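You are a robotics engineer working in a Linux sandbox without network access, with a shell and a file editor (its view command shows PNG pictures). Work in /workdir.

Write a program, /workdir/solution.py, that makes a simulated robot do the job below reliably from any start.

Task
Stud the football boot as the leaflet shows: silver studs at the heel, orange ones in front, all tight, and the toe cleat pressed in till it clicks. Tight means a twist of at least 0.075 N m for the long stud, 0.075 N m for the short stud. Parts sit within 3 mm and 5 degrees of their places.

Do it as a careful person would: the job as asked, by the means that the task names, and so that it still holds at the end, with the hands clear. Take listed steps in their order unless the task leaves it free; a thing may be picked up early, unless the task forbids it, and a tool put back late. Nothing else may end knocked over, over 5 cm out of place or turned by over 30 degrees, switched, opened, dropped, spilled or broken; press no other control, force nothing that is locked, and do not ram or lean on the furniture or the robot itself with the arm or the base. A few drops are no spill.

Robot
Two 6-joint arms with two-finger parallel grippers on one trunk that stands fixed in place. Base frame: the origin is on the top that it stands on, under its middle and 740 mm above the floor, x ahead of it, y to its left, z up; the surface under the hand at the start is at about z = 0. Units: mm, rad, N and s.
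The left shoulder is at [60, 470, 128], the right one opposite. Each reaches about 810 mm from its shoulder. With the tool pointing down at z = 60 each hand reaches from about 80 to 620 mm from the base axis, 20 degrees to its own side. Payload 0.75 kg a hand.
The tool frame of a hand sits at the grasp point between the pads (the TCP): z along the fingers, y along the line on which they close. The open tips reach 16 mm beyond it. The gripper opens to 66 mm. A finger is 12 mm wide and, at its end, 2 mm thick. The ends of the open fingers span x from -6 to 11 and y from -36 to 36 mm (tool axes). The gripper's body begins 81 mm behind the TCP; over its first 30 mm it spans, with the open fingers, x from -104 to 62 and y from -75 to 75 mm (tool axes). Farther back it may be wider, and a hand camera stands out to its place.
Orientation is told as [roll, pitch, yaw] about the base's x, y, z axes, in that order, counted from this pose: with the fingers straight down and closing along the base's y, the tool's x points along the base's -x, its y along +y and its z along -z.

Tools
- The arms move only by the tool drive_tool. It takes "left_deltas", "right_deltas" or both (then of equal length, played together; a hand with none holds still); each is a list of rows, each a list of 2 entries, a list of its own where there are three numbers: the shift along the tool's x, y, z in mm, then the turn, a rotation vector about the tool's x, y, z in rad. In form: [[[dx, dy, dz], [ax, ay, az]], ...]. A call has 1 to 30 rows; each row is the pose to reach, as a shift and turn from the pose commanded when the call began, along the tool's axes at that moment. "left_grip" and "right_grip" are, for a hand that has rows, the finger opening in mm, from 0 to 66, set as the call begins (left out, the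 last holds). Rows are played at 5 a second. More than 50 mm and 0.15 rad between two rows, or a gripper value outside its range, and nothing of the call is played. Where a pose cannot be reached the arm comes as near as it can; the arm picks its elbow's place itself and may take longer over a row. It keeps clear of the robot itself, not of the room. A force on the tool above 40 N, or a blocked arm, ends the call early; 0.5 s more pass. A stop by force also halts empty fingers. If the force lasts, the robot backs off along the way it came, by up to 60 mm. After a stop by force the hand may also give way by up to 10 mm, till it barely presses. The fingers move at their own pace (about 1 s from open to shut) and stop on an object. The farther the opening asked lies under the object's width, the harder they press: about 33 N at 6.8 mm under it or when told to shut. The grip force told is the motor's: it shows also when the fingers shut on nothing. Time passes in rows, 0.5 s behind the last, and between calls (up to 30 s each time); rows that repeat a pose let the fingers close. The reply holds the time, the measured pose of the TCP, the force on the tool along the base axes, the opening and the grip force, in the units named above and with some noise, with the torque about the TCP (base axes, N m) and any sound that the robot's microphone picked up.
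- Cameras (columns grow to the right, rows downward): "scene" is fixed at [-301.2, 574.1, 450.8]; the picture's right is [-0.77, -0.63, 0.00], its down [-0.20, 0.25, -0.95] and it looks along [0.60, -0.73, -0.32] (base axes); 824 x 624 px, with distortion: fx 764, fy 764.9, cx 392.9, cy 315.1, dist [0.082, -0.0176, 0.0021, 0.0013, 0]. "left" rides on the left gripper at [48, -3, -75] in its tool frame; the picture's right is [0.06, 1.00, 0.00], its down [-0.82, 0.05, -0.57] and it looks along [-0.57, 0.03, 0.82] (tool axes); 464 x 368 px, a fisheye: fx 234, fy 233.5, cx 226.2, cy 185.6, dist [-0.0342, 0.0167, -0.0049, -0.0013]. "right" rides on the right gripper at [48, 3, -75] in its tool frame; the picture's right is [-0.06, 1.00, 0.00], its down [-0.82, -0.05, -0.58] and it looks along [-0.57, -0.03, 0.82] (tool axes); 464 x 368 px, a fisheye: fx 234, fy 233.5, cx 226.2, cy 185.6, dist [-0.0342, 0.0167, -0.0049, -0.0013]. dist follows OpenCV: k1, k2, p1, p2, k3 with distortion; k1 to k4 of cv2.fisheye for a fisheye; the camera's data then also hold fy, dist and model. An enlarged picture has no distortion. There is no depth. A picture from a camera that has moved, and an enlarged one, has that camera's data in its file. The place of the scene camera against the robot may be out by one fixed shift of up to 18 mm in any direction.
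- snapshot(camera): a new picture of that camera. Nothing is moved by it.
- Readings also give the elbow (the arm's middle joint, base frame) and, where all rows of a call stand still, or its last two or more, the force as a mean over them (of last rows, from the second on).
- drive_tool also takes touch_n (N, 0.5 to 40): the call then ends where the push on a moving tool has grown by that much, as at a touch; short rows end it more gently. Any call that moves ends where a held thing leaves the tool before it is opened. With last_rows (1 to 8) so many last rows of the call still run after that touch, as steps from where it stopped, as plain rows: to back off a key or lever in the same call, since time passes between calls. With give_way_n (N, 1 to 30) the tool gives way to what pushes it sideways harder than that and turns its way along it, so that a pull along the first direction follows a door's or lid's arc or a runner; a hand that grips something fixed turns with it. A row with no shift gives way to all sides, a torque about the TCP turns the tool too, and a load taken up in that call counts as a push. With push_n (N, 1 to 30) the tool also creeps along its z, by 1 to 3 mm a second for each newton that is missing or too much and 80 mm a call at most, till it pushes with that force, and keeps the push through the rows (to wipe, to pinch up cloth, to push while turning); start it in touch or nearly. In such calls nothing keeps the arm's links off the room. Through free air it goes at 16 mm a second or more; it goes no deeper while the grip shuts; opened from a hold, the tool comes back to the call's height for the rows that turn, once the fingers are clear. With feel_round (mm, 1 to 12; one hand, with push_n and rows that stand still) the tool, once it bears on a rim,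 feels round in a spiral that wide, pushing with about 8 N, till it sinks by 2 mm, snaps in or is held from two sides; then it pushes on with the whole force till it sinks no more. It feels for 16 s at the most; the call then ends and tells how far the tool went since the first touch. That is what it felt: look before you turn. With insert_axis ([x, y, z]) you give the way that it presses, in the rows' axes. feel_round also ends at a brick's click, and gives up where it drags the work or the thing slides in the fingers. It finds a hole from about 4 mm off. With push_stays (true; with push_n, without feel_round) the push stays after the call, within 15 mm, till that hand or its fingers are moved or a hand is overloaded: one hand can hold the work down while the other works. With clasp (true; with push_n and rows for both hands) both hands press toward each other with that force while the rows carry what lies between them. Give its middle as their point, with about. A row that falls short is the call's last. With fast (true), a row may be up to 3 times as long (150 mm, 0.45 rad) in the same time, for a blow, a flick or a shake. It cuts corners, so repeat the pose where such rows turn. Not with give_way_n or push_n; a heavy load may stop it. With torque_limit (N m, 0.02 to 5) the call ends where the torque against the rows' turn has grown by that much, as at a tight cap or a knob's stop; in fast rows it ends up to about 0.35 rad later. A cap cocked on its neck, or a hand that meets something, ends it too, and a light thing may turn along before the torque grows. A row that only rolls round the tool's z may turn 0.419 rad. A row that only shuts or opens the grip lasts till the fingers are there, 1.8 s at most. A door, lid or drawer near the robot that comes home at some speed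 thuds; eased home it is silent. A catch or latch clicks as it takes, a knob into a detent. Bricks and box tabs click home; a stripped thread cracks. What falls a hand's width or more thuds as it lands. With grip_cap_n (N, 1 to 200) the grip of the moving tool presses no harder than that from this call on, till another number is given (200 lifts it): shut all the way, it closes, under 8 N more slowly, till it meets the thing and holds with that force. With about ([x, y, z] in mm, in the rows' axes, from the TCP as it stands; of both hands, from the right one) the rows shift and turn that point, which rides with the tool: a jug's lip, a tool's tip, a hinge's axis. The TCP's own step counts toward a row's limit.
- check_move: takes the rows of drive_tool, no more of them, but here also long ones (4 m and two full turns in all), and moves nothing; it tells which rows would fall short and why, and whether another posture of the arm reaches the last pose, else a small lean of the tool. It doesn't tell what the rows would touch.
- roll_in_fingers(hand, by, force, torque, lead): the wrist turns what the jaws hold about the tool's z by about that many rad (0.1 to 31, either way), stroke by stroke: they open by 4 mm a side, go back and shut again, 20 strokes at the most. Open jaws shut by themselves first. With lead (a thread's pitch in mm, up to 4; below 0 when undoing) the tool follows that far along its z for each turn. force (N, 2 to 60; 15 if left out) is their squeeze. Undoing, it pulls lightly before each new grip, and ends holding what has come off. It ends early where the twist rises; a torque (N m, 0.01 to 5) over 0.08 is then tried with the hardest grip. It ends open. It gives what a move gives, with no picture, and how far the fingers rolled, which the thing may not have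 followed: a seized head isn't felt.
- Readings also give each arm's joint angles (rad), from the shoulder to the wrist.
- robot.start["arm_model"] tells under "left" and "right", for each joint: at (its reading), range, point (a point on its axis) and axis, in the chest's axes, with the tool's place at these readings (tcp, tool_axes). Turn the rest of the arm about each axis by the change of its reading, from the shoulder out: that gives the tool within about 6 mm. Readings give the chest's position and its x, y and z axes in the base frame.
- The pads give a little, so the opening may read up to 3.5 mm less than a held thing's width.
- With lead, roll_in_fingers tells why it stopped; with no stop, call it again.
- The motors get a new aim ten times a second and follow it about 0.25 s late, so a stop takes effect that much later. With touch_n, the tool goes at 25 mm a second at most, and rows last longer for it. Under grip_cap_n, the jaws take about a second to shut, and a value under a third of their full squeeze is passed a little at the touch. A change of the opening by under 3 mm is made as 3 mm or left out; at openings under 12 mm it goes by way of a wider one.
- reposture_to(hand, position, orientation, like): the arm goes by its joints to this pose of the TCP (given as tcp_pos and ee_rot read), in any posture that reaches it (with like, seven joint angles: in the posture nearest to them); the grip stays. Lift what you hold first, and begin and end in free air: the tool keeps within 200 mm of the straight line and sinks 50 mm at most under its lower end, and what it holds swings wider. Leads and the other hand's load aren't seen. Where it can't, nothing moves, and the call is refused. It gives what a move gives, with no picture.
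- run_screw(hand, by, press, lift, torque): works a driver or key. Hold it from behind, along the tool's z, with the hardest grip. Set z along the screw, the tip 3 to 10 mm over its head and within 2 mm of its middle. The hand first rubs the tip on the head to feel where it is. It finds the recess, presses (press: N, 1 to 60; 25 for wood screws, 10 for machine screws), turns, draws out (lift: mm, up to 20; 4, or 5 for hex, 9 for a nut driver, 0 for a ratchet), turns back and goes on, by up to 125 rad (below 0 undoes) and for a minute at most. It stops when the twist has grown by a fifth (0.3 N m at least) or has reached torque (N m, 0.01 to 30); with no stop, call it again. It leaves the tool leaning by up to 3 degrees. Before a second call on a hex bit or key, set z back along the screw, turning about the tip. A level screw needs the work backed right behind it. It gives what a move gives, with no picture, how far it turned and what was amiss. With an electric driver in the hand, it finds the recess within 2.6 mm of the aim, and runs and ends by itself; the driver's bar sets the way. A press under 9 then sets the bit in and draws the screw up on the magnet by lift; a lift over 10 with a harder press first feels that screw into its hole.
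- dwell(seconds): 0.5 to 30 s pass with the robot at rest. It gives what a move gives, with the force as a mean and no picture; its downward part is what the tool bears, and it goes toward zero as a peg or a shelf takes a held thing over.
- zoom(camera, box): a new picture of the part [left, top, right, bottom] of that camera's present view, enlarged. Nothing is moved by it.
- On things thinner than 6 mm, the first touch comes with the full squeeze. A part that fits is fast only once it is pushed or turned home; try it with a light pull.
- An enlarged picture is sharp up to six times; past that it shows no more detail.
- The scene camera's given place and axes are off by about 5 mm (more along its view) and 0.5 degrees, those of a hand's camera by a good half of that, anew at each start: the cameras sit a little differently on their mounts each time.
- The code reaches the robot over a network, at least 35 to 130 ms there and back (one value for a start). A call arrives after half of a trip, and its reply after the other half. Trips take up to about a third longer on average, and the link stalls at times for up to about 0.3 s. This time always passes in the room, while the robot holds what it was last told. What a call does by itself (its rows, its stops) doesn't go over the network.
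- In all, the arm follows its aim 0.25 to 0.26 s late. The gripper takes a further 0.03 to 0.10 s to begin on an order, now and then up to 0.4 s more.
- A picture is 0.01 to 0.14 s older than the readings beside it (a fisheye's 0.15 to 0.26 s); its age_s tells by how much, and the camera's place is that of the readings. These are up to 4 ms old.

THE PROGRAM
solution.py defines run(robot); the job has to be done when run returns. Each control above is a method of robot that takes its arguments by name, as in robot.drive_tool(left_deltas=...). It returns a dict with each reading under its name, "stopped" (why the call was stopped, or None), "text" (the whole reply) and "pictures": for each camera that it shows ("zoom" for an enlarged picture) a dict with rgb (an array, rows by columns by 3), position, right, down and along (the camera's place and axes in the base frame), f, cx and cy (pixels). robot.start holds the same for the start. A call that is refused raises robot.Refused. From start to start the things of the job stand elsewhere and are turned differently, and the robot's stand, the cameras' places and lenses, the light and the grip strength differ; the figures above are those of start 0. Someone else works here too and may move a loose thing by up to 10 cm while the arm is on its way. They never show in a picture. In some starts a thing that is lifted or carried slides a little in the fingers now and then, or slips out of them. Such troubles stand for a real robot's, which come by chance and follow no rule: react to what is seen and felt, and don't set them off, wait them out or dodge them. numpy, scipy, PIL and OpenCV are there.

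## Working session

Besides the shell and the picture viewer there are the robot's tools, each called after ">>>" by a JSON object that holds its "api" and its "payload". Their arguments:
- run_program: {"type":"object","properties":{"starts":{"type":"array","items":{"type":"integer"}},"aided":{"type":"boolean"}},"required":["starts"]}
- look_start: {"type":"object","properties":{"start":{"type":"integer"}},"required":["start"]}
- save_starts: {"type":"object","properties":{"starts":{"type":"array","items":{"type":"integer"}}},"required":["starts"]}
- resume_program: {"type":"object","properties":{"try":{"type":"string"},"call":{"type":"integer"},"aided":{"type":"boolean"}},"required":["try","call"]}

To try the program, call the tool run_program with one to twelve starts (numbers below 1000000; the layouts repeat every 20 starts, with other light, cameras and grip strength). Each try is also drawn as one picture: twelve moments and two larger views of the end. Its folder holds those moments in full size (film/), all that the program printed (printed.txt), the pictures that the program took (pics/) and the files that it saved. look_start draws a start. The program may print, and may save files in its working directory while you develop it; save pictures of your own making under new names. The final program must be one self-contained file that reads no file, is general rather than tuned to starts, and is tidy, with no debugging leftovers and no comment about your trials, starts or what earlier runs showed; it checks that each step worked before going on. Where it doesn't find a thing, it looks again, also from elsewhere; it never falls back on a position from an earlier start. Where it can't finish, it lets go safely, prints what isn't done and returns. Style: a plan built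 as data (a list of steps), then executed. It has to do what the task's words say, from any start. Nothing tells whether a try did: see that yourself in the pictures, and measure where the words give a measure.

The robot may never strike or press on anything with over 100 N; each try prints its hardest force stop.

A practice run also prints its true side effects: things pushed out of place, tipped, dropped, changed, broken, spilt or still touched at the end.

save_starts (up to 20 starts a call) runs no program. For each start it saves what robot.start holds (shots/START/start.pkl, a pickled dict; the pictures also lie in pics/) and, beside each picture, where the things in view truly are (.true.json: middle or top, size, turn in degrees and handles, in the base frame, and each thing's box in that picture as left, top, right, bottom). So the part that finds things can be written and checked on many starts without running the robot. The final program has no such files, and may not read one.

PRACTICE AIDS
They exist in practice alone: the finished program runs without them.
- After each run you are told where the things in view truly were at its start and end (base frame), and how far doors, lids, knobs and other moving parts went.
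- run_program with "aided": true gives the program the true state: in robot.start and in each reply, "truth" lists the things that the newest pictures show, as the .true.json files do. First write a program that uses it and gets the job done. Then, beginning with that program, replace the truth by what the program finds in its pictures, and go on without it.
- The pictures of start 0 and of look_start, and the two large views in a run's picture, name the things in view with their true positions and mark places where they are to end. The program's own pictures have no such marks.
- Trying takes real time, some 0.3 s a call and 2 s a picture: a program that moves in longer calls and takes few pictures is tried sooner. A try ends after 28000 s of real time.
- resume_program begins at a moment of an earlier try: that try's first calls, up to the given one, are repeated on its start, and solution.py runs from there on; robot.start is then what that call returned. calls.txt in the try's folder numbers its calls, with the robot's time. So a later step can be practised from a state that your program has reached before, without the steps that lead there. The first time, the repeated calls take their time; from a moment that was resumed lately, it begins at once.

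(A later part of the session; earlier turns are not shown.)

```bash
cd /workdir; cat src/2_things.py
```

```text
# ----------------------------------------------------------------- things

UNKNOWN, CALIBRATED, KNOWN, LOST = "not located", "calibrated", "located", "not found"
LOOSE, STANDING, FAST, CHECKED = "not put in", "not fastened", "fastened but not checked", "done"


class Setback(Exception):
    """A check failed; the step has to be taken up again."""


class Stopped(Setback):
    """Something kept the hand from getting to its goal."""


class Shape:
    """A stud or the cleat. Its frame lies under the middle of its head, z up; the shank reaches below.

    grips gives the hand's yaws for each width between flats, turns the yaws in which the part fits a hole.
    """

    def __init__(self, solids, shank, grips, turns, colour=(0, 0, 0), creases=()):
        self.solids, self.shank, self.colour, self.creases = solids, shank, colour, creases
        self.grips, self.turns = grips, turns
        self.depth = -shank.points[:, 2].min()

    def edges(self, eye, spacing=0.6, tag=0):
        edges = sum((Edges.along(solid.outline(eye), self.colour, spacing, tag) for solid in self.solids), Edges())
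        edges = edges.only(np.array([~solid.hides(edges.points, 2 * edges.points - eye, -0.1)
                                     for solid in self.solids]).all(0))
        for corners in self.creases:
            edges += Edges.along(corners, spacing=spacing, tag=tag + 1, closed=len(corners) > 2)
        return edges.unhidden(self.solids, eye, -0.1)


def hexagon(z):
    return circle(9.27, z, 6)


HEX_GRIPS = {16.0: np.arange(6) * np.pi / 3}
ANY_TURN = np.arange(24) * np.pi / 12
THREAD = Solid(circle(2.5, 0, 8), circle(2.5, -7, 8))
COLLAR = Solid(hexagon(0), hexagon(8.9))
LONG_STUD = Shape([COLLAR, Solid(circle(7.6, 8.9), circle(6.45, 15.65), [[0, 0, 17]])], THREAD, HEX_GRIPS, ANY_TURN,
                  creases=[hexagon(8.9), circle(7.6, 8.95), circle(6.45, 15.65),
                           *np.stack([hexagon(0), hexagon(8.9)], 1)])
SHORT_STUD = Shape([COLLAR, Solid(circle(7.6, 8.9), circle(5.8, 11), circle(3.6, 12), [[0, 0, 12.6]])],
                   THREAD, HEX_GRIPS, ANY_TURN, colour=(-0.7, 1, 0), creases=[hexagon(8.9)])
CLEAT = Shape([Solid(rectangle(12.55, 5.05, 1), rectangle(12.55, 5.05, 9), rectangle(9.05, 5.05, 14.2),
                     rectangle(11.85, 5.95, 1.7), rectangle(11.85, 5.95, 8.8), rectangle(8.7, 5.95, 13.5))],
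              Solid(rectangle(9, 3.5, 1), rectangle(9, 3.5, -5)),
              {11.7: (0, np.pi), 24.9: (-np.pi / 2, np.pi / 2)}, (0, np.pi), colour=(0.7, 0, -0.7),
              creases=[[[x, -5, z], [x, 5, z]] for x, z in ((-12.55, 9), (-9.05, 14.2), (9.05, 14.2), (12.55, 9))])

# Places on the boot: x toward the toe, z = 0 on top of the sockets.
SOCKETS = np.array([[-96.7, 20.9, 0], [-96.7, -21.1, 0], [21.85, 30.55, 0], [21.85, -31.45, 0],
                    [71.3, 27.4, 0], [71.3, -34.6, 0]])
SLOT = shift(111.1, -6.6, -2.9) @ turn(0, 0, np.pi / 2)
SOLE = -8.2
THREAD_START = 5.0
BOOT_HEIGHT = 163.0


class Boot:
    """The boot, sole up on its stand."""

    CONES = [Solid(circle(9, 0) + place, circle(13.2, SOLE) + place) for place in SOCKETS]
    WELT = loop([[-138.6, -0.2], [-136.2, -15.5], [-123, -31.9], [-95.1, -39.1], [-60, -38.7], [-20, -37.8],
                 [20.1, -48.8], [67.5, -54.5], [104.6, -47.9], [128.3, -31.6], [137.3, -9], [128.3, 17], [102, 36.7],
                 [62.4, 49], [25, 49.7], [-12.5, 43.4], [-55, 39.8], [-99.9, 40.2], [-124.6, 30.6], [-136.1, 15.9]],
                -13.75)
    BODY = [Solid(*[half[::4] * [1, 1, 0] + [0, 0, z] for z in (SOLE, -BOOT_HEIGHT)])
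            for half in (WELT[WELT[:, 0] < -5], WELT[WELT[:, 0] > -25])]
    SOLIDS = BODY + CONES + [Solid(rectangle(130, 60, 20 - BOOT_HEIGHT), rectangle(130, 60, -BOOT_HEIGHT))]
    name, bloom = "boot", 1.5

    def __init__(self):
        self.pose, self.state = shift(260, 0, BOOT_HEIGHT), UNKNOWN

    def focus(self, side):
        return self.pose[:3, 3]

    def edges(self, eye):
        welt = Edges.along(self.WELT, (-0.6, -0.6, -0.6), 3.0, tag=FAINT)
        toward = eye - welt.points
        inward = np.cross(welt.tangents, toward)[:, 2] / toward[:, 2]
        edges = welt.only((inward > -0.05) & (inward < 0.9) & (np.linalg.norm(toward, axis=1) < 200))
        edges += Edges.along(apply(SLOT, rectangle(11.7, 5.7, 0)), (-0.6, -0.6, -0.6), 1.5, tag=2)
        edges += Edges.along(apply(SLOT, rectangle(10.65, 4.65, 0)), (0.6, 0.6, 0.6), 1.5, tag=3)
        for place, cone in zip(SOCKETS, self.CONES):
            spacing = np.linalg.norm(eye - place) / 110
            edges += Edges.along(circle(5.1, 0) + place, (0, 0, 1), spacing)
            edges += Edges.along(cone.outline(eye), (0.7, 0, -1), 1.5 * spacing, tag=1)
        return edges.unhidden(self.CONES, eye, -0.1)

    @staticmethod
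    def marks(picture, T):
        """Places on the sole's level that look like an empty socket or an orange stud."""
        view, grid = picture.top_view(T, np.zeros(3), 330, 1.0)
        dy, dx = np.mgrid[-17:18, -17:18]
        radius, angle = np.hypot(dx, dy), np.arctan2(dy, dx)

        def mean(image, mask):
            return cv2.filter2D(image, -1, (mask / mask.sum()).astype(np.float32))

        def dent(image, core, inner, outer):
            """How far a disc stays below the ring around it, where that is lowest."""
            arcs = [(radius > inner) & (radius < outer) & (np.cos(angle - a) > 0.87) for a in np.arange(8) * np.pi / 4]
            return np.min([mean(image, arc) for arc in arcs], 0) - mean(image, radius < core)
        red, green, blue = np.log(view + 15).transpose(2, 0, 1)
        score = np.maximum(0.5 * dent(blue, 3.5, 5.6, 7.8), 2 * dent(green - red, 6.5, 14, 17.5))
        peaks = (score == cv2.dilate(score, np.ones((15, 15)))) & (score > 0.33)
        return grid[peaks][np.argsort(-score[peaks])[:12]]

    def guesses(self, picture, T):
        """Where the boot may be: lists of points on it and of the points on the old level that they appear at."""
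        marks = self.marks(picture, T)
        seen, model = marks[:, 0] + 1j * marks[:, 1], SOCKETS[:, 0] + 1j * SOCKETS[:, 1]
        found = {}
        for s0, s1 in permutations(seen, 2):
            for m0, m1 in combinations(model, 2):
                factor = (s1 - s0) / (m1 - m0)
                apart = np.abs((factor * (model - m0) + s0)[:, None] - seen)
                near = apart.min(1) < 8
                if 0.82 < abs(factor) < 1.2 and near.sum() >= 3:
                    key = tuple(np.flatnonzero(near)), tuple(apart.argmin(1)[near])
                    found[key] = (1 - (apart.min(1)[near] / 9) ** 2).sum()
        return [(SOCKETS[list(i)], marks[list(j)]) for i, j in sorted(found, key=found.get, reverse=True)[:4]]


BLOCK_TOP = 20.0
BLOCKS = {"left": (np.array([0.0, 215.0, 0.0]), 60.0, 25.0), "right": (np.array([-10.0, -232.5, 0.0]), 80.0, 47.5)}


class Kit:
    """The mat with its two wooden blocks. The room beyond it is left to the leaflet."""

    SOLIDS = [Solid(rectangle(x, y, 0) + middle, rectangle(x, y, BLOCK_TOP) + middle)
              for middle, x, y in BLOCKS.values()]
    SOLIDS += [Solid(rectangle(120, 300, 0), rectangle(120, 300, 6)),
               Solid(rectangle(115, 320, 0), rectangle(25, 320, 280)).moved(shift(295))]
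    name, bloom = "kit board", 0.7

    def __init__(self):
        self.pose, self.state = shift(270, 0, 0), UNKNOWN

    def focus(self, side):
        return apply(self.pose, BLOCKS[side][0] + [0, 0, BLOCK_TOP])

    def edges(self, eye):
        middle, half_x, half_y = BLOCKS["left" if eye[1] > 0 else "right"]
        mat = Edges.along(rectangle(120, 300, 6), (1, 0, 0), 8.0, tag=1)
        turned_away = np.cross(mat.tangents, eye - mat.points)[:, 2] > 0
        return (Edges.along(rectangle(half_x, half_y, BLOCK_TOP) + middle, (-1, 0, 0), 3.0)
                + mat.only(turned_away & (np.linalg.norm(mat.points - middle, axis=1) < 200)))

    def guesses(self, picture, T):
        middle, half_x, half_y = BLOCKS["left" if eye_of(T)[1] > 0 else "right"]
        view, grid = picture.top_view(T, middle + [0, 0, BLOCK_TOP], 300, 2.0)
        red, green = np.log(view[..., 0] + 15), np.log(view[..., 1] + 15)
        warmth = np.clip(red - green, -0.4, 0.4) + 0.3 * np.maximum(red, 4.4)
        dy, dx = np.mgrid[-52:53, -52:53] * 2.0
        best = (-np.inf,)
        for angle in np.radians(np.arange(-40, 41, 4)):
            along, across = dx * np.cos(angle) + dy * np.sin(angle), dy * np.cos(angle) - dx * np.sin(angle)
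            out = np.maximum(np.abs(along) - half_x, np.abs(across) - half_y)
            wood, mat = (out < 0) & (out > -14), (out > 0) & (out < 14)
            score = cv2.filter2D(warmth, -1, (wood / wood.sum() - mat / mat.sum()).astype(np.float32))
            best = max(best, (score.max(), angle, score.argmax()))
        corners = rectangle(half_x, half_y, 0)
        return [(corners + middle + [0, 0, BLOCK_TOP],
                 apply(turn(0, 0, best[1]), corners) + grid.reshape(-1, 3)[best[2]])]


class Place:
    """A hole or spot on the boot or the kit, and how far above it a part's head comes to rest."""

    def __init__(self, thing, local, rest=0.0):
        self.thing, self.local, self.rest = thing, local, rest

    @property
    def pose(self):
        return self.thing.pose @ self.local


class Part:
    """A loose part, the thing or hand that holds it, and the seats on the boot that it is meant for."""

    def __init__(self, name, shape, hole, seats):
        self.name, self.shape, self.hole, self.seats = name, shape, hole, seats
        self.holder, self.local = hole.thing, hole.local
        self.state, self.seat, self.stopover, self.width = LOOSE, None, None, None

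    @property
    def pose(self):
        return self.holder.pose @ self.local

    def solids(self):
        return [solid.moved(self.pose) for solid in self.shape.solids]

    def lose(self, how):
        self.holder, self.local, self.state = self.hole.thing, self.hole.local, UNKNOWN
        return Setback(f"the {self.name} {how}")
```

```bash
cd /workdir; cat src/3_hands.py
```

```text
# ----------------------------------------------------------------- hands

TIP = np.array([0.0, 0.0, 16.0])
FINGERTIP = np.array([[12.2, 12.9, -9], [7.3, 1.55, 16], [7.3, -0.1, 16], [-2.7, -0.1, 16], [-11.8, 2.4, -9]])
PAD_MIDDLE = 2.3
STILL = [[0.0, 0.0, 0.0], [0.0, 0.0, 0.0]]
WRIST = np.array([0.0, 0.0, -200.0])
REACH = 597.0

FINGER = ((16, (-2.7, 7.3), (0, 1.6)), (-9, (-11.8, 12.2), (1.5, 13)),
          (-45, (-27, 27), (2, 22)), (-67, (-21, 21), (3, 22)))
KNUCKLE = ((-46, (0, 28), (8, 22)), (-80, (0, 28), (2, 24)))
RAIL = Solid(rectangle(22, 60, -73.5), rectangle(22, 60, -80))


def finger_solids(gap):
    """What hides things from the hand's camera. A section is its z and its spans in x and, from the pad, in y."""
    return [RAIL] + [Solid([[x, side * (gap / 2 + y), z] for z, xs, ys in sections for x in xs for y in ys])
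                     for side in (1, -1) for sections in (FINGER, KNUCKLE)]


def finger_edges(gap):
    """The outline of both fingertips as the hand's camera sees it."""
    edges = Edges()
    for side in (1, -1):
        corners = ((FINGERTIP + [0, gap / 2, 0]) * [1, side, 1])[::side]
        for a, b in zip(corners, corners[1:]):
            trim = 0.3 * unit(b - a)
            edges += Edges.along([a + trim, b - trim], (0.6, 0.6, 0.6), 0.4 if a[2] == b[2] else 2.0, closed=False)
    return edges


def box_points(*spans):
    axes = [np.linspace(low, high, int((high - low) / 14) + 2) for low, high in spans]
    return np.stack(np.meshgrid(*axes), -1).reshape(-1, 3)


HAND_BODY = np.vstack([box_points((-12, 12), (-30, 30), (-25, -9)), box_points((-27, 27), (-42, 42), (-67, -45)),
                       box_points((-31, 31), (-75, 75), (-111, -67)), box_points((30, 62), (-12, 12), (-111, -71)),
                       box_points((-118, -40), (-22, 22), (-145, -95)), box_points((-40, 40), (-40, 40), (-230, -111))])


def lowest(pose):
    """The height of the hand's lowest point."""
    return apply(pose, np.vstack([TIP, HAND_BODY]))[:, 2].min()


class Hand:
    """An arm with its gripper and camera. q holds the joint readings, pose is where the tool is reckoned to be."""

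    def __init__(self, robot, side, sounds):
        self.robot, self.side, self.sounds = robot, side, sounds
        self.arm = Kinematics(robot.start, side)
        self.shoulder = self.arm.points[1]
        self.bias, self.sag, self.friction = np.zeros(12), np.zeros(6), np.ones(6)
        self.note(robot.start)
        self.last_seen = self.q
        self.aim, self.aim_exact = self.arm.forward(self.q), False
        self.lens = Picture(robot.start["pictures"][side])
        self.mount = inverse(self.aim) @ self.lens.read_pose
        self.name, self.state = side + " hand", UNKNOWN

    def call(self, control, **arguments):
        """Use one of the robot's controls, and listen for a catch that takes or lets go."""
        reply = getattr(self.robot, control)(**arguments)
        self.sounds += re.findall("snap|click|pop", str(reply.get("heard")))
        return reply

    def note(self, reply):
        read = shift(*reply[self.side + "_tcp_pos"])
        read[:3, :3] = Rotation.from_euler("xyz", reply[self.side + "_ee_rot"]).as_matrix()
        joints = np.array(reply[self.side + "_joint angles"])[JOINTS] * self.arm.sense
        q = self.arm.solve(read @ DOWN, joints)
        self.q = q if q is not None and np.abs(q - joints).max() < 0.02 else joints
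        self.gap = reply[self.side + "_finger_gap"]
        self.reply = reply

    @property
    def offset(self):
        return self.bias[:6] + self.bias[6:]

    @property
    def pose(self):
        return self.arm.forward(self.q + self.offset)

    def joints_for(self, pose, seed):
        q = self.arm.solve(pose, seed + self.offset)
        return None if q is None else q - self.offset

    def stretch(self, pose):
        return np.linalg.norm(apply(pose, WRIST) - self.shoulder)

    def posture(self, pose, margin=0.12):
        """Joint readings for a pose in the arm's usual posture, or None where it is out of range."""
        if self.stretch(pose) > REACH + 4:
            return None
        toward, home = apply(pose, WRIST) - self.shoulder, self.arm.home[:3, 3] - self.shoulder
        seed = self.arm.zero.copy()
        seed[0] += wrap(np.arctan2(toward[1], toward[0]) - np.arctan2(home[1], home[0])) * self.arm.axes[0, 2]
        seed[1:5] = 0.2, 1.3, 0.0, 1.6
        T, _, axes = self.arm.chain(seed)
        seed[5] += Rotation.from_matrix(pose[:3, :3] @ T[:3, :3].T).as_rotvec() @ axes[5]
        q = self.joints_for(pose, seed)
        if q is None:
            return None
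        q[5] = wrap(q[5])
        within = (q > self.arm.limits[:, 0] + margin) & (q < self.arm.limits[:, 1] - margin)
        return q if within.all() and 0.35 < q[2] < 2.6 and abs(q[3]) < 1.3 and q[4] > 0.35 else None

    def drawn_in(self, pose):
        """The pose, shifted level toward the shoulder as far as the arm's length demands."""
        arm = apply(pose, WRIST) - self.shoulder
        over = np.linalg.norm(arm[:2]) - np.sqrt(max(REACH ** 2 - arm[2] ** 2, 0))
        return shift(*-unit(arm[:2]) * max(over, 0)) @ pose

    def send(self, rows, grip=None, **options):
        """One call of the drive. The rows count from the commanded pose, which is kept track of."""
        options[self.side + "_deltas"] = rows
        if grip is not None:
            options[self.side + "_grip"] = float(grip)
        self.note(self.call("drive_tool", **options))
        self.aim = self.aim @ pose_of(np.ravel(rows[-1]))
        if self.reply["stopped"] or "push_n" in options or "out of reach" in self.reply["text"]:
            self.aim, self.aim_exact = self.arm.forward(self.q), False
        return self.reply["stopped"]

    def renew_aim(self):
        """In free air, command the present pose outright, so that later rows count from a pose known exactly."""
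        if self.aim_exact:
            return
        aim = self.arm.forward(self.q)
        angles = Rotation.from_matrix((aim @ DOWN)[:3, :3]).as_euler("xyz")
        with suppress(self.robot.Refused):
            self.note(self.call("reposture_to", hand=self.side, position=aim[:3, 3].tolist(),
                                orientation=angles.tolist(), like=self.reply[self.side + "_joint angles"]))
            self.aim, self.aim_exact = aim, True

    def grip(self, opening, rows=2):
        self.send([STILL] * rows, opening)

    def drive(self, aims, **options):
        """Play joint aims as rows, in as many calls as they need."""
        poses = [self.aim]
        for q in aims:
            start = poses[-1]
            step = step_of(inverse(start) @ self.arm.forward(q))
            parts = int(max(np.linalg.norm(step[:3]) / 48, np.linalg.norm(step[3:]) / 0.145)) + 1
            poses += [start @ pose_of(step * (k + 1) / parts) for k in range(parts)]
        for first in range(1, len(poses), 30):
            steps = [step_of(inverse(self.aim) @ pose) for pose in poses[first:first + 30]]
            stopped = self.send([step.reshape(2, 3).tolist() for step in steps], **options)
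            if stopped:
                raise Stopped(stopped)

    def play(self, q):
        """How far each joint stays behind its aim; the shoulder's friction grows with the load."""
        arm = apply(self.arm.forward(q), WRIST) - self.shoulder
        return self.friction * [2.0, max(0.045 * np.linalg.norm(arm[:2]), 13), 8.0, 3.0, 4.5, 2.5] * 1e-3

    def follow(self, path, free=True, **options):
        """Go along joint readings. The aims allow for each joint's sag and play, which free moves teach."""
        aims, start, last, sense = [], self.q, self.q, np.zeros(6)
        for q in path:
            moving = np.abs(q - last) > 6e-4
            sense, last = np.where(moving, np.sign(q - last), sense), np.where(moving, q, last)
            aims.append(q - self.sag + sense * self.play(q))
        self.drive(aims + [aims[-1]] * (1 + (len(path) > 1)) + [path[-1] - self.sag] * 3, **options)
        if not free:
            return
        miss = self.q - path[-1]
        if not self.aim_exact:
            self.aim = self.arm.forward(path[-1] - self.sag + 0.7 * miss)
        elif np.abs(self.q - start).max() > 0.4:
            self.sag += 0.8 * miss
        else:
            self.sag += 0.35 * miss
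            self.friction = np.clip(self.friction * (1 - 0.15 * sense * miss / self.play(self.q)), 0.5, 1.5)

    def line(self, goal, stride=25.0, seed=None):
        path = [self.q if seed is None else seed]
        start = self.arm.forward(path[0] + self.offset)
        step = step_of(inverse(start) @ goal)
        count = int(max(np.linalg.norm(step[:3]) / stride, np.linalg.norm(step[3:]) / 0.1)) + 1
        for k in range(1, count + 1):
            path.append(self.joints_for(start @ pose_of(step * k / count), path[-1]))
            if path[-1] is None or (path[-1] < self.arm.limits[:, 0]).any() or (path[-1] > self.arm.limits[:, 1]).any():
                raise Setback("a pose is out of reach")
        return path[1:]

    def move(self, goal, stride=25.0, **options):
        self.follow(self.line(goal, stride), **options)

    def miss(self, goal):
        return apply(self.pose, TIP) - apply(goal, TIP)

    def trim(self, goal, **options):
        """Make up a small miss of the fingertips with the joints that have little play."""
        tip, joints = self.pose @ shift(*TIP), [0, 2, 4, 5]
        error = step_of(inverse(tip) @ goal @ shift(*TIP))
        change = np.zeros(6)
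        change[joints] = np.linalg.solve(self.arm.twists(self.q + self.offset, tip)[np.ix_([0, 1, 2, 5], joints)],
                                         error[[0, 1, 2, 5]])
        rows = int(np.linalg.norm(error[:3]) / 2.5) + 1
        self.follow([self.q + change * (k + 1) / rows for k in range(rows)], **options)

    def settle(self, goal, within):
        """Move to just above the goal, and correct by the readings till the fingertips are that near."""
        for _ in range(6):
            miss = np.linalg.norm(self.miss(goal) * [1, 1, 0.7])
            error = step_of(inverse(self.pose) @ goal)
            if miss > 6 or np.linalg.norm(error[3:5]) > 0.04:
                self.move(up(2.5, goal), 12.0)
            elif miss > within or abs(error[5]) > 0.04:
                self.trim(goal)
            else:
                break
        if np.linalg.norm(self.miss(goal)) > 4.5:
            raise Stopped(f"the {self.name} does not get to its place")

    def bear_down(self, share, **options):
        """Let the shoulder's aim sink by a share of its play: the hand then follows what draws it down."""
        aim = self.q - self.sag
        aim[1] += share * self.play(self.q)[1]
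        self.drive([aim, aim], **options)

    def roll(self, to, rate=0.41, wait=2, sink=0.0, **options):
        """Turn only the wrist's last joint, after some rows of waiting for the fingers."""
        angle = to - self.q[5] - step_of(inverse(self.arm.forward(self.q)) @ self.aim)[5]
        count = min(int(abs(angle) / rate) + 1, 29 - wait)
        rows = [[[0.0, 0.0, sink * k / count], [0.0, 0.0, angle * k / count]] for k in range(1, count + 1)]
        return self.send([STILL] * wait + rows + rows[-1:], **options)

    def picture(self, around=None, size=45):
        """A picture of the hand's camera, enlarged around a point of the tool frame if one is given."""
        if around is None:
            return Picture(self.call("snapshot", camera=self.side)["pictures"][self.side])
        centre = self.lens.pixels(apply(inverse(self.mount), around))
        u, v = np.clip(centre, size, np.array(self.lens.rgb.shape[1::-1]) - size).astype(int).tolist()
        box = [u - size, v - size, u + size, v + size]
        return Picture(self.call("zoom", camera=self.side, box=box)["pictures"]["zoom"])

    def calibrate(self):
        """Find where the camera sits on the hand, from the outline of the open fingertips."""
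        edges = finger_edges(self.gap).moved(shift(*-TIP))
        T = inverse(self.mount) @ shift(*TIP)
        along = np.r_[unit(self.mount[:3, 3] - TIP), 0, 0, 0]
        spread = spread_of(3.2, 3.2, 3.2, 0.005, 0.005, 0.005) + 6 ** 2 * np.outer(along, along)
        fit = self.picture().match(lambda pose: edges, T, spread, 0.5)
        shares = [fit.share()]
        for side in (1, -1):
            T = T @ pose_of(fit.step)
            picture = self.picture(apply(self.mount @ T, [2, side * self.gap / 2, -8]))
            fit = picture.fit(lambda pose: edges, T, fit.spread + spread * 0.05 * (side > 0), (9, 5, 3), noise=1.5)
            shares.append(fit.share())
        if min(shares) < 0.7:
            return False
        self.mount = shift(*TIP) @ inverse(T @ pose_of(fit.step))
        return True


# ----------------------------------------------------------------- what is where

class World:
    """The parts, and a Kalman filter over the arms' joint offsets (lasting and passing) and the things' poses."""

    PASSING = np.array([0.004, 0.008, 0.008, 0.008, 0.008, 0.008])

    def __init__(self, robot):
        self.sounds = []
        self.left, self.right = self.hands = Hand(robot, "left", self.sounds), Hand(robot, "right", self.sounds)
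        self.boot, self.kit = self.things = Boot(), Kit()
        self.states = {self.left: slice(0, 12), self.right: slice(12, 24),
                       self.boot: slice(24, 30), self.kit: slice(30, 36)}
        arm = [0.015, 0.025, 0.025, 0.04, 0.04, 0.04, *self.PASSING]
        self.spread = spread_of(*arm, *arm, 0, 0, 1.5, 0.02, 0.02, 0, 0, 0, 0.3, 0.002, 0.002, 0)
        self.sockets = [Place(self.boot, shift(*socket), THREAD_START) for socket in SOCKETS]
        kinds = (("silver stud", LONG_STUD, [(-30, 215), (30, 215)], self.sockets[:2]),
                 ("orange stud", SHORT_STUD, [(-10, -260), (45, -260), (-10, -205), (45, -205)], self.sockets[2:]),
                 ("toe cleat", CLEAT, [(-65, -232.5)], [Place(self.boot, SLOT, 1.0)]))
        self.parts = [Part(name, shape, Place(self.kit, shift(*hole, BLOCK_TOP)), seats)
                      for name, shape, holes, seats in kinds for hole in holes]

    def held(self, hand):
        return next((part for part in self.parts if part.holder is hand), None)

    def latched(self):
        return bool(self.sounds) and self.sounds[-1] != "pop"

    def loosen(self, thing, shift_mm, turn_rad, tilt=0.1):
        state = self.states[thing]
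        tilt *= thing is self.boot
        self.spread[state, state] += spread_of(shift_mm, shift_mm, tilt * min(shift_mm, 10), tilt * min(turn_rad, 0.1),
                                               tilt * min(turn_rad, 0.1), turn_rad)

    def age(self, hand):
        travel = np.abs(hand.q - hand.last_seen) @ [1, 1, 1, 0.5, 0.5, 0.15]
        keep = np.exp(-travel / 0.8 - 0.01)
        passing = slice(self.states[hand].start + 6, self.states[hand].stop)
        hand.bias[6:] *= keep
        self.spread[passing] *= keep
        self.spread[:, passing] *= keep
        self.spread[passing, passing] += spread_of(*self.PASSING) * (1 - keep ** 2)
        hand.last_seen = hand.q

    def predict(self, hand, thing):
        """The thing's pose before the hand's camera, its covariance, and how it depends on the filter's state."""
        H = np.zeros((6, 36))
        H[:, self.states[thing]] = np.eye(6)
        H[:, self.states[hand]] = np.tile(-hand.arm.twists(hand.q + hand.offset, thing.pose), 2)
        return inverse(hand.pose @ hand.mount) @ thing.pose, H @ self.spread @ H.T, H

    def absorb(self, hand, thing, fit):
        T, S, H = self.predict(hand, thing)
        seen = T @ pose_of(fit.step)
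        gain = self.spread @ H.T @ np.linalg.inv(S)
        self.spread = self.spread - gain @ (S - fit.spread) @ gain.T
        for _ in range(3):
            change = gain @ step_of(inverse(self.predict(hand, thing)[0]) @ seen)
            for each in self.hands:
                each.bias += change[self.states[each]]
            for each in self.things:
                each.pose = each.pose @ pose_of(change[self.states[each]])

    def visible(self, hand, thing):
        """The model of a thing's edges, less those that the fingers or other things hide."""
        to_camera = inverse(hand.pose @ hand.mount)
        near = [solid.moved(inverse(hand.mount)) for solid in finger_solids(hand.gap)]
        near += [solid.moved(to_camera) for part in self.parts if part.holder is hand for solid in part.solids()]
        if thing is self.kit and self.boot.state == KNOWN:
            near += [solid.moved(to_camera @ self.boot.pose) for solid in Boot.BODY]
        own = {part: [solid.moved(part.local) for solid in part.shape.solids + [part.shape.shank]]
               for part in self.parts if part.holder is thing and part.state not in (UNKNOWN, LOST)}

        def model(pose):
            eye = eye_of(pose)
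            edges = thing.edges(eye).unhidden(sum(own.values(), []), eye, 1.5)
            for part in own:
                distance = np.linalg.norm(eye - part.local[:3, 3])
                if any(part.shape.colour) and part.state != STANDING and distance < 330:
                    outline = part.shape.edges(apply(inverse(part.local), eye), distance / 90, tag=4).moved(part.local)
                    edges += outline.unhidden([own[other][0] for other in own if other is not part], eye, 1.5)
            return edges.moved(pose).unhidden(near, np.zeros(3), 0.8).moved(inverse(pose))
        return model

    def track(self, hand, thing, picture, least):
        """Correct the thing's place and the arm's offsets by a picture; False if it is not where it was."""
        self.age(hand)
        T, S, _ = self.predict(hand, thing)
        fit = picture.match(self.visible(hand, thing), T, S, thing.bloom)
        if fit.share() < least or fit.met.sum() < 15 or fit.step @ np.linalg.solve(S, fit.step) > 14:
            return False
        self.absorb(hand, thing, fit)
        return True

    def find(self, hand, thing, picture):
        """Look for the thing anywhere in a picture."""
        self.age(hand)
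        old_pose, old_spread = thing.pose, self.spread.copy()
        old_view = self.predict(hand, thing)[0]
        self.loosen(thing, 40, 0.3)
        best = (35, None)
        for points, seen in thing.guesses(picture, old_view):
            a, b = (p[:, 0] + 1j * p[:, 1] for p in (points, seen))
            angle = np.angle(np.vdot(a - a.mean(), b - b.mean()))
            thing.pose = old_pose @ shift(*seen.mean(0)) @ turn(0, 0, angle) @ shift(*-points.mean(0))
            T, S, _ = self.predict(hand, thing)
            pixels, normals = picture.pixels(apply(old_view, seen)), np.tile(np.eye(2), (len(points), 1))
            step, rough, _ = picture.settle(np.repeat(points, 2, 0), np.repeat(pixels, 2, 0), normals, 0.05, T, S,
                                            np.zeros(6), (50, 20, 10))
            model = self.visible(hand, thing)
            start = T @ pose_of(step)
            step = step_of(pose_of(step) @ pose_of(picture.search(model(start), start, rough, 1.5)[0]))
            fit = picture.fit(model, T, S, (4, 3, 2.5, 2), step, 0.8, thing.bloom)
            merit = fit.met.sum() - (~fit.met).sum()
            if fit.share() > 0.7 and merit > best[0]:
                best = merit, thing.pose, fit
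        if best[1] is None:
            thing.pose, self.spread = old_pose, old_spread
            return False
        thing.pose = best[1]
        self.absorb(hand, thing, best[2])
        thing.state = KNOWN
        return True

    def measure(self, hand, part, guess, picture, spread):
        """Fit a part's pose in its holder's frame to an enlarged picture. Gives it and the share of edges met."""
        fingers = [solid.moved(inverse(hand.mount)) for solid in finger_solids(hand.gap)]

        def model(pose):
            return part.shape.edges(eye_of(pose)).moved(pose).unhidden(fingers, np.zeros(3), 0.4).moved(inverse(pose))
        T = inverse(hand.pose @ hand.mount) @ part.holder.pose @ guess
        fit = picture.match(model, T, spread, 2.5)
        if not len(fit.edges):
            return guess, 0.0
        within = apply(T @ pose_of(fit.step), 0.8 * fit.edges.points + [0, 0, 1.5])
        body = picture.sample(picture.pixels(within)[None])[0]
        coloured = body @ part.shape.colour <= -0.05 * body.sum(1) * any(part.shape.colour)
        return guess @ pose_of(fit.step), fit.share() * (coloured.mean() > 0.25)

    def clearance(self, pose, but=None):
        """How far the hand's body stays from everything else."""
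        points = apply(pose, HAND_BODY)
        gaps = [points[:, 2].min() - 6]
        for thing in self.things:
            local = apply(inverse(thing.pose), points)
            gaps += [solid.distance(local).min() for solid in thing.SOLIDS]
        gaps += [solid.distance(points).min() for part in self.parts
                 if part is not but and part.holder not in self.hands for solid in part.solids()]
        return min(gaps)
```

```bash
cd /workdir; cat src/4_job.py
```

```text
# ----------------------------------------------------------------- the job

CLEAR = 215.0  # height of the hand's lowest point while travelling
LEANS = np.radians([0, 8, -8, 15, -15, 22, 28, -22, 33, -28, 38])
VIEWS = [(0, 0, 0.0), (0, 80, 0.5), (0, -80, -0.5), (-90, 0, 0.0), (80, 0, 0.0), (-60, 0, -1.0), (-60, 0, 1.0)]
BACKDROPS = [(200, 230, 0.0), (270, 330, 1.4), (170, 330, 0.7), (330, 250, 2.2)]
PITCH = 0.8  # of the studs' thread
FLAT = np.pi / 3  # from one flat of a stud to the next
ROLL_END = 2.93  # how far the wrist rolls either way
TORQUE = 0.13  # N m; a stud counts as tight once this has stopped the wrist twice in a row
BEAR = 1.2  # share of the shoulder's play by which the hand bears down on a stud
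PUSH = 26  # N on the cleat
TIPPING = 1.5e-4  # rad by which that push tips the hand, for each mm of reach

# How a part may have moved in the fingers: its turn about the pads, the doubt that this meets, and the spread.
PADS = shift(PAD_MIDDLE, 0, 15)
SLIPS = [(0.0, 0.0, spread_of(1.5, 0.4, 2, 0.01, 0.02, 0.01))]
SLIPS += [(tip, 0.05 + 0.06 * abs(tip), spread_of(2.5, 0.6, 2.5, 0.02, 0.07, 0.02))
          for tip in sorted(np.radians(np.arange(-70, 71, 10)), key=abs)]


def grasp(shape, yaw, lean):
    """The tool's pose in a part's frame, with the pads as far down its flats as they can go."""
    beyond = (4 - shape.solids[0].points[:, 2].min() - 5 * abs(np.sin(lean))) / np.cos(lean)
    return turn(0, 0, yaw) @ shift(0, 0, 4.5) @ DOWN @ turn(0, lean, 0) @ shift(-PAD_MIDDLE, 0, beyond - TIP[2])


class Job:
    def __init__(self, robot):
        self.world = World(robot)
        self.boot, self.kit = self.world.things
        self.troubles = Setback, robot.Refused, np.linalg.LinAlgError
        self.setbacks = []

    # Getting about

    @staticmethod
    def raised(hand, pose):
        return hand.drawn_in(up(max(CLEAR - lowest(pose), 0), pose))

    def rise(self, hand):
        for _ in range(2):
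            if lowest(hand.pose) < CLEAR - 10:
                path = hand.line(hand.drawn_in(up(22, hand.pose)), 8.0)
                hand.follow(path + hand.line(self.raised(hand, hand.pose), 40.0, path[-1]))
            hand.renew_aim()

    def swing(self, hand, pose, **options):
        """Go over everything to the clear height above a pose."""
        self.rise(hand)
        end = hand.posture(self.raised(hand, pose), 0.03)
        if end is None:
            raise Setback("a place is out of reach")
        path = []
        for q in np.linspace(hand.q, end, int(np.abs(end - hand.q).max() / 0.11) + 2)[1:]:
            lifted = hand.joints_for(self.raised(hand, hand.arm.forward(q + hand.offset)), q)
            path.append(q if lifted is None else lifted)
        hand.follow(path, **options)

    def park(self, hand):
        place = shift(330, 450 * np.sign(hand.shoulder[1]), 270) @ DOWN
        if np.linalg.norm(hand.miss(place)) > 60:
            self.swing(hand, place)

    def travel(self, hand, pose, **options):
        self.park(self.world.left if hand is self.world.right else self.world.right)
        self.swing(hand, pose, **options)

    def nearest(self, place):
        return min(self.world.hands, key=lambda hand: np.linalg.norm(hand.shoulder - place))

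    # Looking

    def overlook(self, hand, thing, dx, dy, swerve):
        target = thing.focus(hand.side) + [dx, dy, 0]
        toward = target - hand.shoulder
        height = max(target[2] + 120, 260)
        self.travel(hand, shift(*target[:2], height) @ turn(0, 0, np.arctan2(toward[1], toward[0]) + swerve)
                    @ shift(-0.3 * (height - target[2])) @ DOWN, grip=None if self.world.held(hand) else 66)

    def look(self, hand, thing):
        """Bring a thing's place up to date; the step is planned anew if it has moved."""
        world, before, picture = self.world, thing.pose, hand.picture()
        if not world.track(hand, thing, picture, 0.55):
            world.loosen(thing, 6, 0.04)
            if not (world.track(hand, thing, picture, 0.7) or world.find(hand, thing, picture)):
                thing.state = UNKNOWN
                raise Setback(f"the {thing.name} is not where it was")
        if np.linalg.norm(thing.pose[:3, 3] - before[:3, 3]) > 25:
            raise Setback(f"the {thing.name} has moved")

    @staticmethod
    def close_up(hand, part):
        return hand.picture(apply(inverse(hand.pose) @ part.pose, [0, 0, 8]))

    def examine(self, hand, part, spread):
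        """Measure a standing part; False if it isn't seen there."""
        picture = self.close_up(hand, part)
        for widening, least in ((1, 0.6), (6, 0.7)):
            local, share = self.world.measure(hand, part, part.local, picture, spread * widening)
            if share >= least:
                part.local = upright(local)
                return True
        return False

    def check_hold(self, hand, part):
        """Make sure that the part is between the fingers, and measure how it sits there."""
        if hand.gap < part.width - 4.5:
            raise part.lose("is not between the fingers")
        picture, before, best = self.close_up(hand, part), part.local, 0.6
        for tip, doubt, spread in SLIPS:
            if 1 - doubt <= best:
                break
            guess = PADS @ turn(0, tip, 0) @ inverse(PADS) @ before
            axes = block_diag(guess[:3, :3], guess[:3, :3])
            local, share = self.world.measure(hand, part, guess, picture, axes.T @ spread @ axes)
            if share - doubt > best:
                part.local, best = local, share - doubt
        if part.local is before:
            raise Setback(f"the {part.name} is not seen well between the fingers")
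        if np.linalg.norm(step_of(inverse(before) @ part.local)[3:]) > 0.2:
            raise Setback(f"the {part.name} has tipped in the fingers")

    def off_seat(self, part, seat):
        """How far a part is beside its seat, and how far above it."""
        place = (inverse(seat.pose) @ part.pose)[:3, 3]
        return np.linalg.norm(place[:2]), place[2]

    # Choosing hands and holds

    def setbacks_at(self, pose):
        """How often the present step has gone wrong with a hand placed and turned about like that."""
        return sum(np.linalg.norm((old - pose)[:2, 3]) < 70 and np.trace(old[:3, :3].T @ pose[:3, :3]) > 2.85
                   for poses in self.setbacks for old in poses)

    def strain(self, hand, pose, part, thing):
        """How awkward it is to work at a pose: infinite where it can't be done."""
        spare = REACH - hand.stretch(up(12 if part.holder is hand else 25, pose))
        setbacks = self.setbacks_at(pose)
        q = hand.posture(pose, 0.08 if part.holder is hand else 0.12) if spare > 0 and setbacks < 3 else None
        clearance = -1 if q is None else self.world.clearance(pose, part)
        if clearance < (3 if part.holder is hand else 5) or hand.posture(self.raised(hand, pose), 0.06) is None:
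            return np.inf
        looking_away = pose[:2, 0] @ unit(thing.focus(hand.side)[:2] - pose[:2, 3])
        return (max(25 - clearance, 0) ** 2 / 300 + max(25 - spare, 0) ** 2 / 2000 + 0.03 * abs(q[5])
                + 0.1 * (1 + looking_away) + 0.2 * setbacks)

    def best_turn(self, hand, part, place, hold):
        """The least awkward of the turns in which a part, held like that, fits a place."""
        turns = [turn(0, 0, angle) for angle in part.shape.turns]
        costs = [self.strain(hand, place.pose @ each @ up(place.rest, hold), part, place.thing) for each in turns]
        return min(costs), turns[int(np.argmin(costs))]

    def route(self, part, seat):
        """The hand, hold and grip width with which a part is best carried to a seat, or None."""
        least, best = np.inf, None
        for lean in LEANS:
            leaning = 1.5 * max(lean, -1.6 * lean)
            for hand in self.world.hands if leaning < least else ():
                for width, yaws in part.shape.grips.items():
                    holds = [grasp(part.shape, yaw, lean) for yaw in yaws]
                    costs = [self.strain(hand, part.pose @ hold, part, part.holder) for hold in holds]
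                    cost, hold = leaning + min(costs) + width / 100, holds[int(np.argmin(costs))]
                    if cost < least:
                        cost += self.best_turn(hand, part, seat, hold)[0]
                    if cost < least:
                        least, best = cost, (hand, hold, width)
        return best

    def vacant(self, seats):
        return [seat for seat in seats if all(seat is not part.seat for part in self.world.parts)]

    def stopovers(self, part):
        """Places where a part can wait for the other hand, nearest first. A stud sinks right into a wrong socket."""
        if part.shape is CLEAT:
            places = [Place(self.boot, shift(x, 0, SOLE) @ turn(0, 0, yaw), part.shape.depth)
                      for x in (-45, -20) for yaw in (0, np.pi / 2)]
        else:
            places = [seat if seat in part.seats else Place(self.boot, seat.local)
                      for seat in self.vacant(self.world.sockets)]
        places = [place for place in places if part.holder in self.world.hands or self.off_seat(part, place)[0] > 30]
        return sorted(places, key=lambda place: np.linalg.norm((place.pose - part.pose)[:3, 3]))

    # Carrying

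    def take(self, part, places):
        """Grip a part in a way that lets the hand carry it to the first of the places that it can."""
        way = next(filter(None, (self.route(part, place) for place in places)), None)
        if way is None:
            raise Setback(f"no way is found to carry the {part.name}")
        (hand, hold, width), thing = way, part.holder
        self.travel(hand, part.pose @ hold, grip=width + 14)
        self.look(hand, thing)
        for height in (90, 24):
            if apply(hand.pose, TIP)[2] > part.pose[2, 3] + height + 15:
                hand.move(hand.drawn_in(up(height, part.pose @ hold)), 30.0)
                self.look(hand, thing)
        if not self.examine(hand, part, spread_of(3, 3, 1.5, 0.01, 0.01, 0.05)):
            raise part.lose("is not where it was")
        hand.settle(part.pose @ hold, 1.2)
        if self.examine(hand, part, spread_of(1.5, 1.5, 1, 0.005, 0.005, 0.03)):
            hand.settle(part.pose @ hold, 0.9)
        hand.grip(max(width - 11, 0), 4)
        if abs(hand.gap - width + 1) > 2.5:
            raise Setback(f"the {part.name} is not gripped by its flats")
        part.holder, part.local, part.width = hand, inverse(hold), width

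    def lodge(self, part, places):
        """Lower the held part into the first of the places in reach. Gives that place and the part's pose there."""
        hand = part.holder
        choices = ((place, *self.best_turn(hand, part, place, inverse(part.local))) for place in places)
        place, _, turned = next((choice for choice in choices if choice[1] < np.inf), [None] * 3)
        if place is None:
            raise Setback(f"no place for the {part.name} is in reach")

        def over(height):
            return place.pose @ turned @ up(height, inverse(part.local))
        self.travel(hand, over(0))
        self.look(hand, place.thing)
        hand.move(hand.drawn_in(over(26)))
        self.check_hold(hand, part)
        self.look(hand, place.thing)
        if not self.sink(part, place, over):
            raise Setback(f"the {part.name} has not gone into its place")
        return place, place.local @ turned @ shift(0, 0, place.rest)

    def sink(self, part, place, over):
        """Line the held part up and lower it. True once it is in, or if its place won't give it back."""
        hand, depth = part.holder, max(place.rest, part.shape.depth - 3)

        def observe():
            self.look(hand, place.thing)
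            self.check_hold(hand, part)
            return self.off_seat(part, place)

        def try_height(height):
            with suppress(Stopped):
                hand.trim(over(height), free=False)
            return observe()
        for _ in range(3):
            with suppress(Stopped):
                hand.settle(over(part.shape.depth + 3), 0.6)
            beside, above = observe()
            if beside < 0.8 or above < depth + 0.7:
                break
        for beyond in (0.7, 1.5, 2.5, 3.5):
            if beside > 1.8 or above > depth + 12:
                return False
            beside, above = try_height(depth - beyond)
            if beside < 1.8 and above < depth + 0.7:
                return True
        return beside < 1.8 and all(try_height(depth + lift)[1] < depth + 2.2 for lift in (4, 6, 8, 10))

    def release(self, part, thing, local):
        hand = part.holder
        hand.grip(part.width + 12)
        part.holder, part.local = thing, local
        self.rise(hand)

    def push(self, hand):
        """Press the held part into the boot, feel round for the catch if it doesn't click, and ease off.

        The soft arm tips the hand about the shoulder's axis as it presses, so the rows turn it the other way.
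        """
        axes = hand.pose[:3, :3].T
        reach = np.linalg.norm((apply(hand.pose, TIP) - hand.shoulder)[:2])
        righting = axes @ hand.arm.chain(hand.q)[2][1] * TIPPING * reach

        def bear(force, shares, **options):
            hand.send([[STILL[0], (share * righting).tolist()] for share in shares], push_n=force,
                      insert_axis=(-axes @ self.boot.pose[:3, 2]).tolist(), about=TIP.tolist(), **options)
        bear(PUSH, np.minimum(np.arange(1, 15) / 5, 1))
        if not self.world.latched():
            bear(2, [0] * 6)
            bear(PUSH, [0] * 14, feel_round=3)
        bear(2, [0 if hand.reply["stopped"] else -0.3] * 6)
        self.world.loosen(self.boot, 2, 0.01)

    # Working from above

    def overhead(self, hand, part, lean, roll):
        """The tool around a part on the boot, leaning toward the shoulder, on the flats nearest to a wrist roll."""
        centre = apply(part.pose, [0, 0, 5])
        sideways = np.cross([0, 0, 1], unit((hand.shoulder - centre) * [1, 1, 0]))
        leaning = shift(*centre) @ turn(*lean * sideways) @ shift(*-centre)
        pose = leaning @ part.pose @ shift(0, 0, 2) @ DOWN @ shift(*-TIP)
        q = hand.posture(pose, -0.2)
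        if q is None or hand.stretch(up(12, pose)) > REACH + 3:
            return None
        return pose @ turn(0, 0, np.round((roll - q[5]) / FLAT) * FLAT)

    def stand_over(self, part, roll, **options):
        """Bring the nearer hand over a part and measure it. Gives the hand and a function for its working pose."""
        hand = self.nearest(part.pose[:3, 3])
        leans = [lean for lean in np.radians(np.arange(0, 30)) if self.overhead(hand, part, lean, 0) is not None]
        if not leans:
            raise Setback(f"the {part.name} is out of reach")
        lean = leans[min(2 * (len(self.setbacks) % 4), len(leans) - 1)]

        def goal():
            poses = (self.overhead(hand, part, each, hand.q[5]) for each in lean + np.radians(np.arange(6)))
            return next((pose for pose in poses if pose is not None), hand.pose)
        self.travel(hand, self.overhead(hand, part, lean, roll + FLAT * (len(self.setbacks) % 3)), **options)
        self.look(hand, part.holder)
        height = next((height for height in (22, 50, 80) if self.world.clearance(up(height, goal()), part) > 5), 120)
        hand.move(hand.drawn_in(up(height, goal())))
        self.look(hand, part.holder)
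        if not self.examine(hand, part, spread_of(2, 2, 1.5, 0.02, 0.02, 0.15)):
            raise part.lose("does not stand in its place")
        return hand, goal

    def stroke(self, hand, stud, to, rate, grip):
        """Grip a stud, turn it, let go and roll back. Gives the angle, and whether the torque stopped it."""
        start = hand.q[5]
        hand.grip(grip)
        hand.bear_down(BEAR)
        stopped = hand.roll(to, rate, 0, PITCH * (to - start) / (2 * np.pi), torque_limit=TORQUE)
        if not stopped:
            hand.bear_down(0)
        angle, gripped = hand.q[5] - start, 13.5 < hand.gap < 17.5
        stud.local = stud.local @ shift(0, 0, -PITCH * angle / (2 * np.pi)) @ turn(0, 0, -angle)
        back = FLAT * min(5 if not stopped else 1, int((hand.q[5] + ROLL_END) / FLAT))
        hand.roll(hand.q[5] - back, grip=26)
        if not gripped or (stopped and "torque" not in stopped):
            raise Setback(stopped or f"the {stud.name} is not gripped by its flats")
        if not self.examine(hand, stud, spread_of(1.5, 1.5, 0.7, 0.01, 0.01, 0.1)):
            raise Setback(f"the {stud.name} does not stand in its seat")
        return angle, bool(stopped)

    # The steps

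    def calibrate(self, hand):
        side = np.sign(hand.shoulder[1])
        for view in [None] + [shift(x, side * y, 260) @ turn(0, 0, -side * yaw) @ DOWN for x, y, yaw in BACKDROPS]:
            if view is not None:
                self.travel(hand, view, grip=66)
            if hand.calibrate():
                hand.state = CALIBRATED
                return
        raise Setback(f"the {hand.name}'s fingertips are not seen well")

    def locate(self, thing):
        hand = self.world.hands[(bool(self.world.held(self.world.right)) + len(self.setbacks)) % 2]
        for view in VIEWS:
            self.overlook(hand, thing, *view)
            if self.world.find(hand, thing, hand.picture()):
                return
        raise Setback(f"the {thing.name} is not found")

    def align(self, hand):
        """Learn the arm's offsets from where all of the boot is in view."""
        self.overlook(hand, self.boot, *VIEWS[len(self.setbacks) % len(VIEWS)])
        self.look(hand, self.boot)
        hand.state = KNOWN

    def seek(self, part):
        """Look for a part wherever it could stand."""
        for roll in (0.0, -2.0):
            for place in filter(None, [part.seat, part.hole, part.stopover]):
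                part.holder, part.local = place.thing, up(place.rest, place.local)
                with suppress(Setback):
                    self.stand_over(part, roll, grip=40)
                    part.state = STANDING if place is part.seat else LOOSE
                    return
                if place.thing.state == UNKNOWN:
                    return
        part.state = LOST

    def insert(self, part):
        if part.seat is None:
            shoulder = self.nearest(part.pose[:3, 3]).shoulder
            part.seat = max(self.vacant(part.seats), key=lambda seat: np.linalg.norm(seat.pose[:3, 3] - shoulder))
        places = [part.seat] + self.stopovers(part)
        if part.holder not in self.world.hands:
            self.take(part, places)
            self.rise(part.holder)
            self.check_hold(part.holder, part)
        place, local = self.lodge(part, places + [part.hole])
        if place is part.seat:
            part.state = STANDING
        elif place is not part.hole:
            part.stopover = place
        if not (part.shape is CLEAT and place is part.seat):
            self.release(part, place.thing, local)

    def screw(self, stud):
        hand, goal = self.stand_over(stud, ROLL_END - 5 * FLAT, grip=28)
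        to_go = self.off_seat(stud, stud.seat)[1] / PITCH * 2 * np.pi
        firm = False
        for _ in range(16):
            hand.settle(goal(), 2.0 if firm else 0.9)
            if firm:
                angle, stopped = self.stroke(hand, stud, min(hand.q[5] + 0.6, ROLL_END), 0.03, 5)
            else:
                angle, stopped = self.stroke(hand, stud, ROLL_END, 0.41 if to_go > 11 else 0.21, 10)
            if firm and stopped:
                break
            to_go, firm = to_go - angle, stopped
        else:
            raise Setback(f"the {stud.name} does not get tight")
        self.world.loosen(self.boot, 1.5, 0.01)
        self.rise(hand)
        stud.local, stud.state = stud.seat.local @ turn(0, 0, heading(stud.local)), FAST

    def press(self, cleat):
        if cleat.holder not in self.world.hands:
            self.take(cleat, [cleat.seat])
        self.push(cleat.holder)
        self.release(cleat, self.boot, cleat.seat.local)
        if not self.world.latched():
            cleat.state = LOOSE if len(self.setbacks) % 2 else STANDING
            raise Setback(f"the {cleat.name} has not clicked home")
        cleat.state = FAST

    def inspect(self, part):
        home = part.local
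        self.stand_over(part, 0.0, grip=40)
        if max(self.off_seat(part, part.seat)) > 2.6:
            part.state = STANDING
            raise Setback(f"the {part.name} is not home")
        part.local, part.state = home, CHECKED

    def recover(self):
        """Note where the step went wrong, let go of whatever isn't being carried, and get clear."""
        self.setbacks.append([hand.pose for hand in self.world.hands])
        for hand in self.world.hands:
            with suppress(*self.troubles):
                if not self.world.held(hand) and hand.gap > 3 and hand.reply[hand.side + "_gripper_force"] > 3:
                    hand.grip(min(hand.gap + 12, 66))
                self.rise(hand)
        for thing in self.world.things:
            self.world.loosen(thing, 3, 0.02)

    def finish(self):
        """Set down what is still held, and take both hands out of the way."""
        self.setbacks = []
        for hand in self.world.hands:
            if part := self.world.held(hand):
                with suppress(*self.troubles):
                    place, local = self.lodge(part, [part.hole] + self.stopovers(part))
                    self.release(part, place.thing, local)
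            with suppress(*self.troubles):
                self.park(hand)
                if self.world.held(hand):
                    with suppress(Stopped):
                        hand.move(up(20 - lowest(hand.pose), hand.pose), touch_n=15)
                    self.release(part, self.kit, inverse(self.kit.pose) @ part.pose)


# ----------------------------------------------------------------- the plan

class Step(NamedTuple):
    """The method of Job named verb is called on the subject while that is in the state due_when."""

    verb: str
    subject: object
    due_when: str


def make_plan(world):
    *studs, cleat = world.parts
    plan = [Step("calibrate", hand, UNKNOWN) for hand in world.hands]
    plan += [Step("locate", thing, UNKNOWN) for thing in world.things]
    plan += [Step("align", hand, CALIBRATED) for hand in reversed(world.hands)]
    plan += [Step("seek", part, UNKNOWN) for part in world.parts]
    for stud in studs:
        plan += [Step("insert", stud, LOOSE), Step("screw", stud, STANDING)]
    plan += [Step("insert", cleat, LOOSE), Step("press", cleat, STANDING)]
    return plan + [Step("inspect", part, FAST) for part in world.parts]


def run(robot):
    """Carry out the first step of the plan that is due, until none is."""
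    job = Job(robot)
    plan = make_plan(job.world)
    attempts, setbacks = dict.fromkeys(plan, 0), {step: [] for step in plan}
    while step := next((step for step in plan if step.subject.state == step.due_when), None):
        attempts[step] += 1
        if attempts[step] > 24 or len(setbacks[step]) > 9:
            break
        job.setbacks = setbacks[step]
        try:
            getattr(job, step.verb)(step.subject)
        except job.troubles as reason:
            print(f"{step.verb} {step.subject.name}: {reason}")
            job.recover()
    job.finish()
    for part in job.world.parts:
        if part.state != CHECKED:
            print(f"Not done: one {part.name} is {part.state}.")
```

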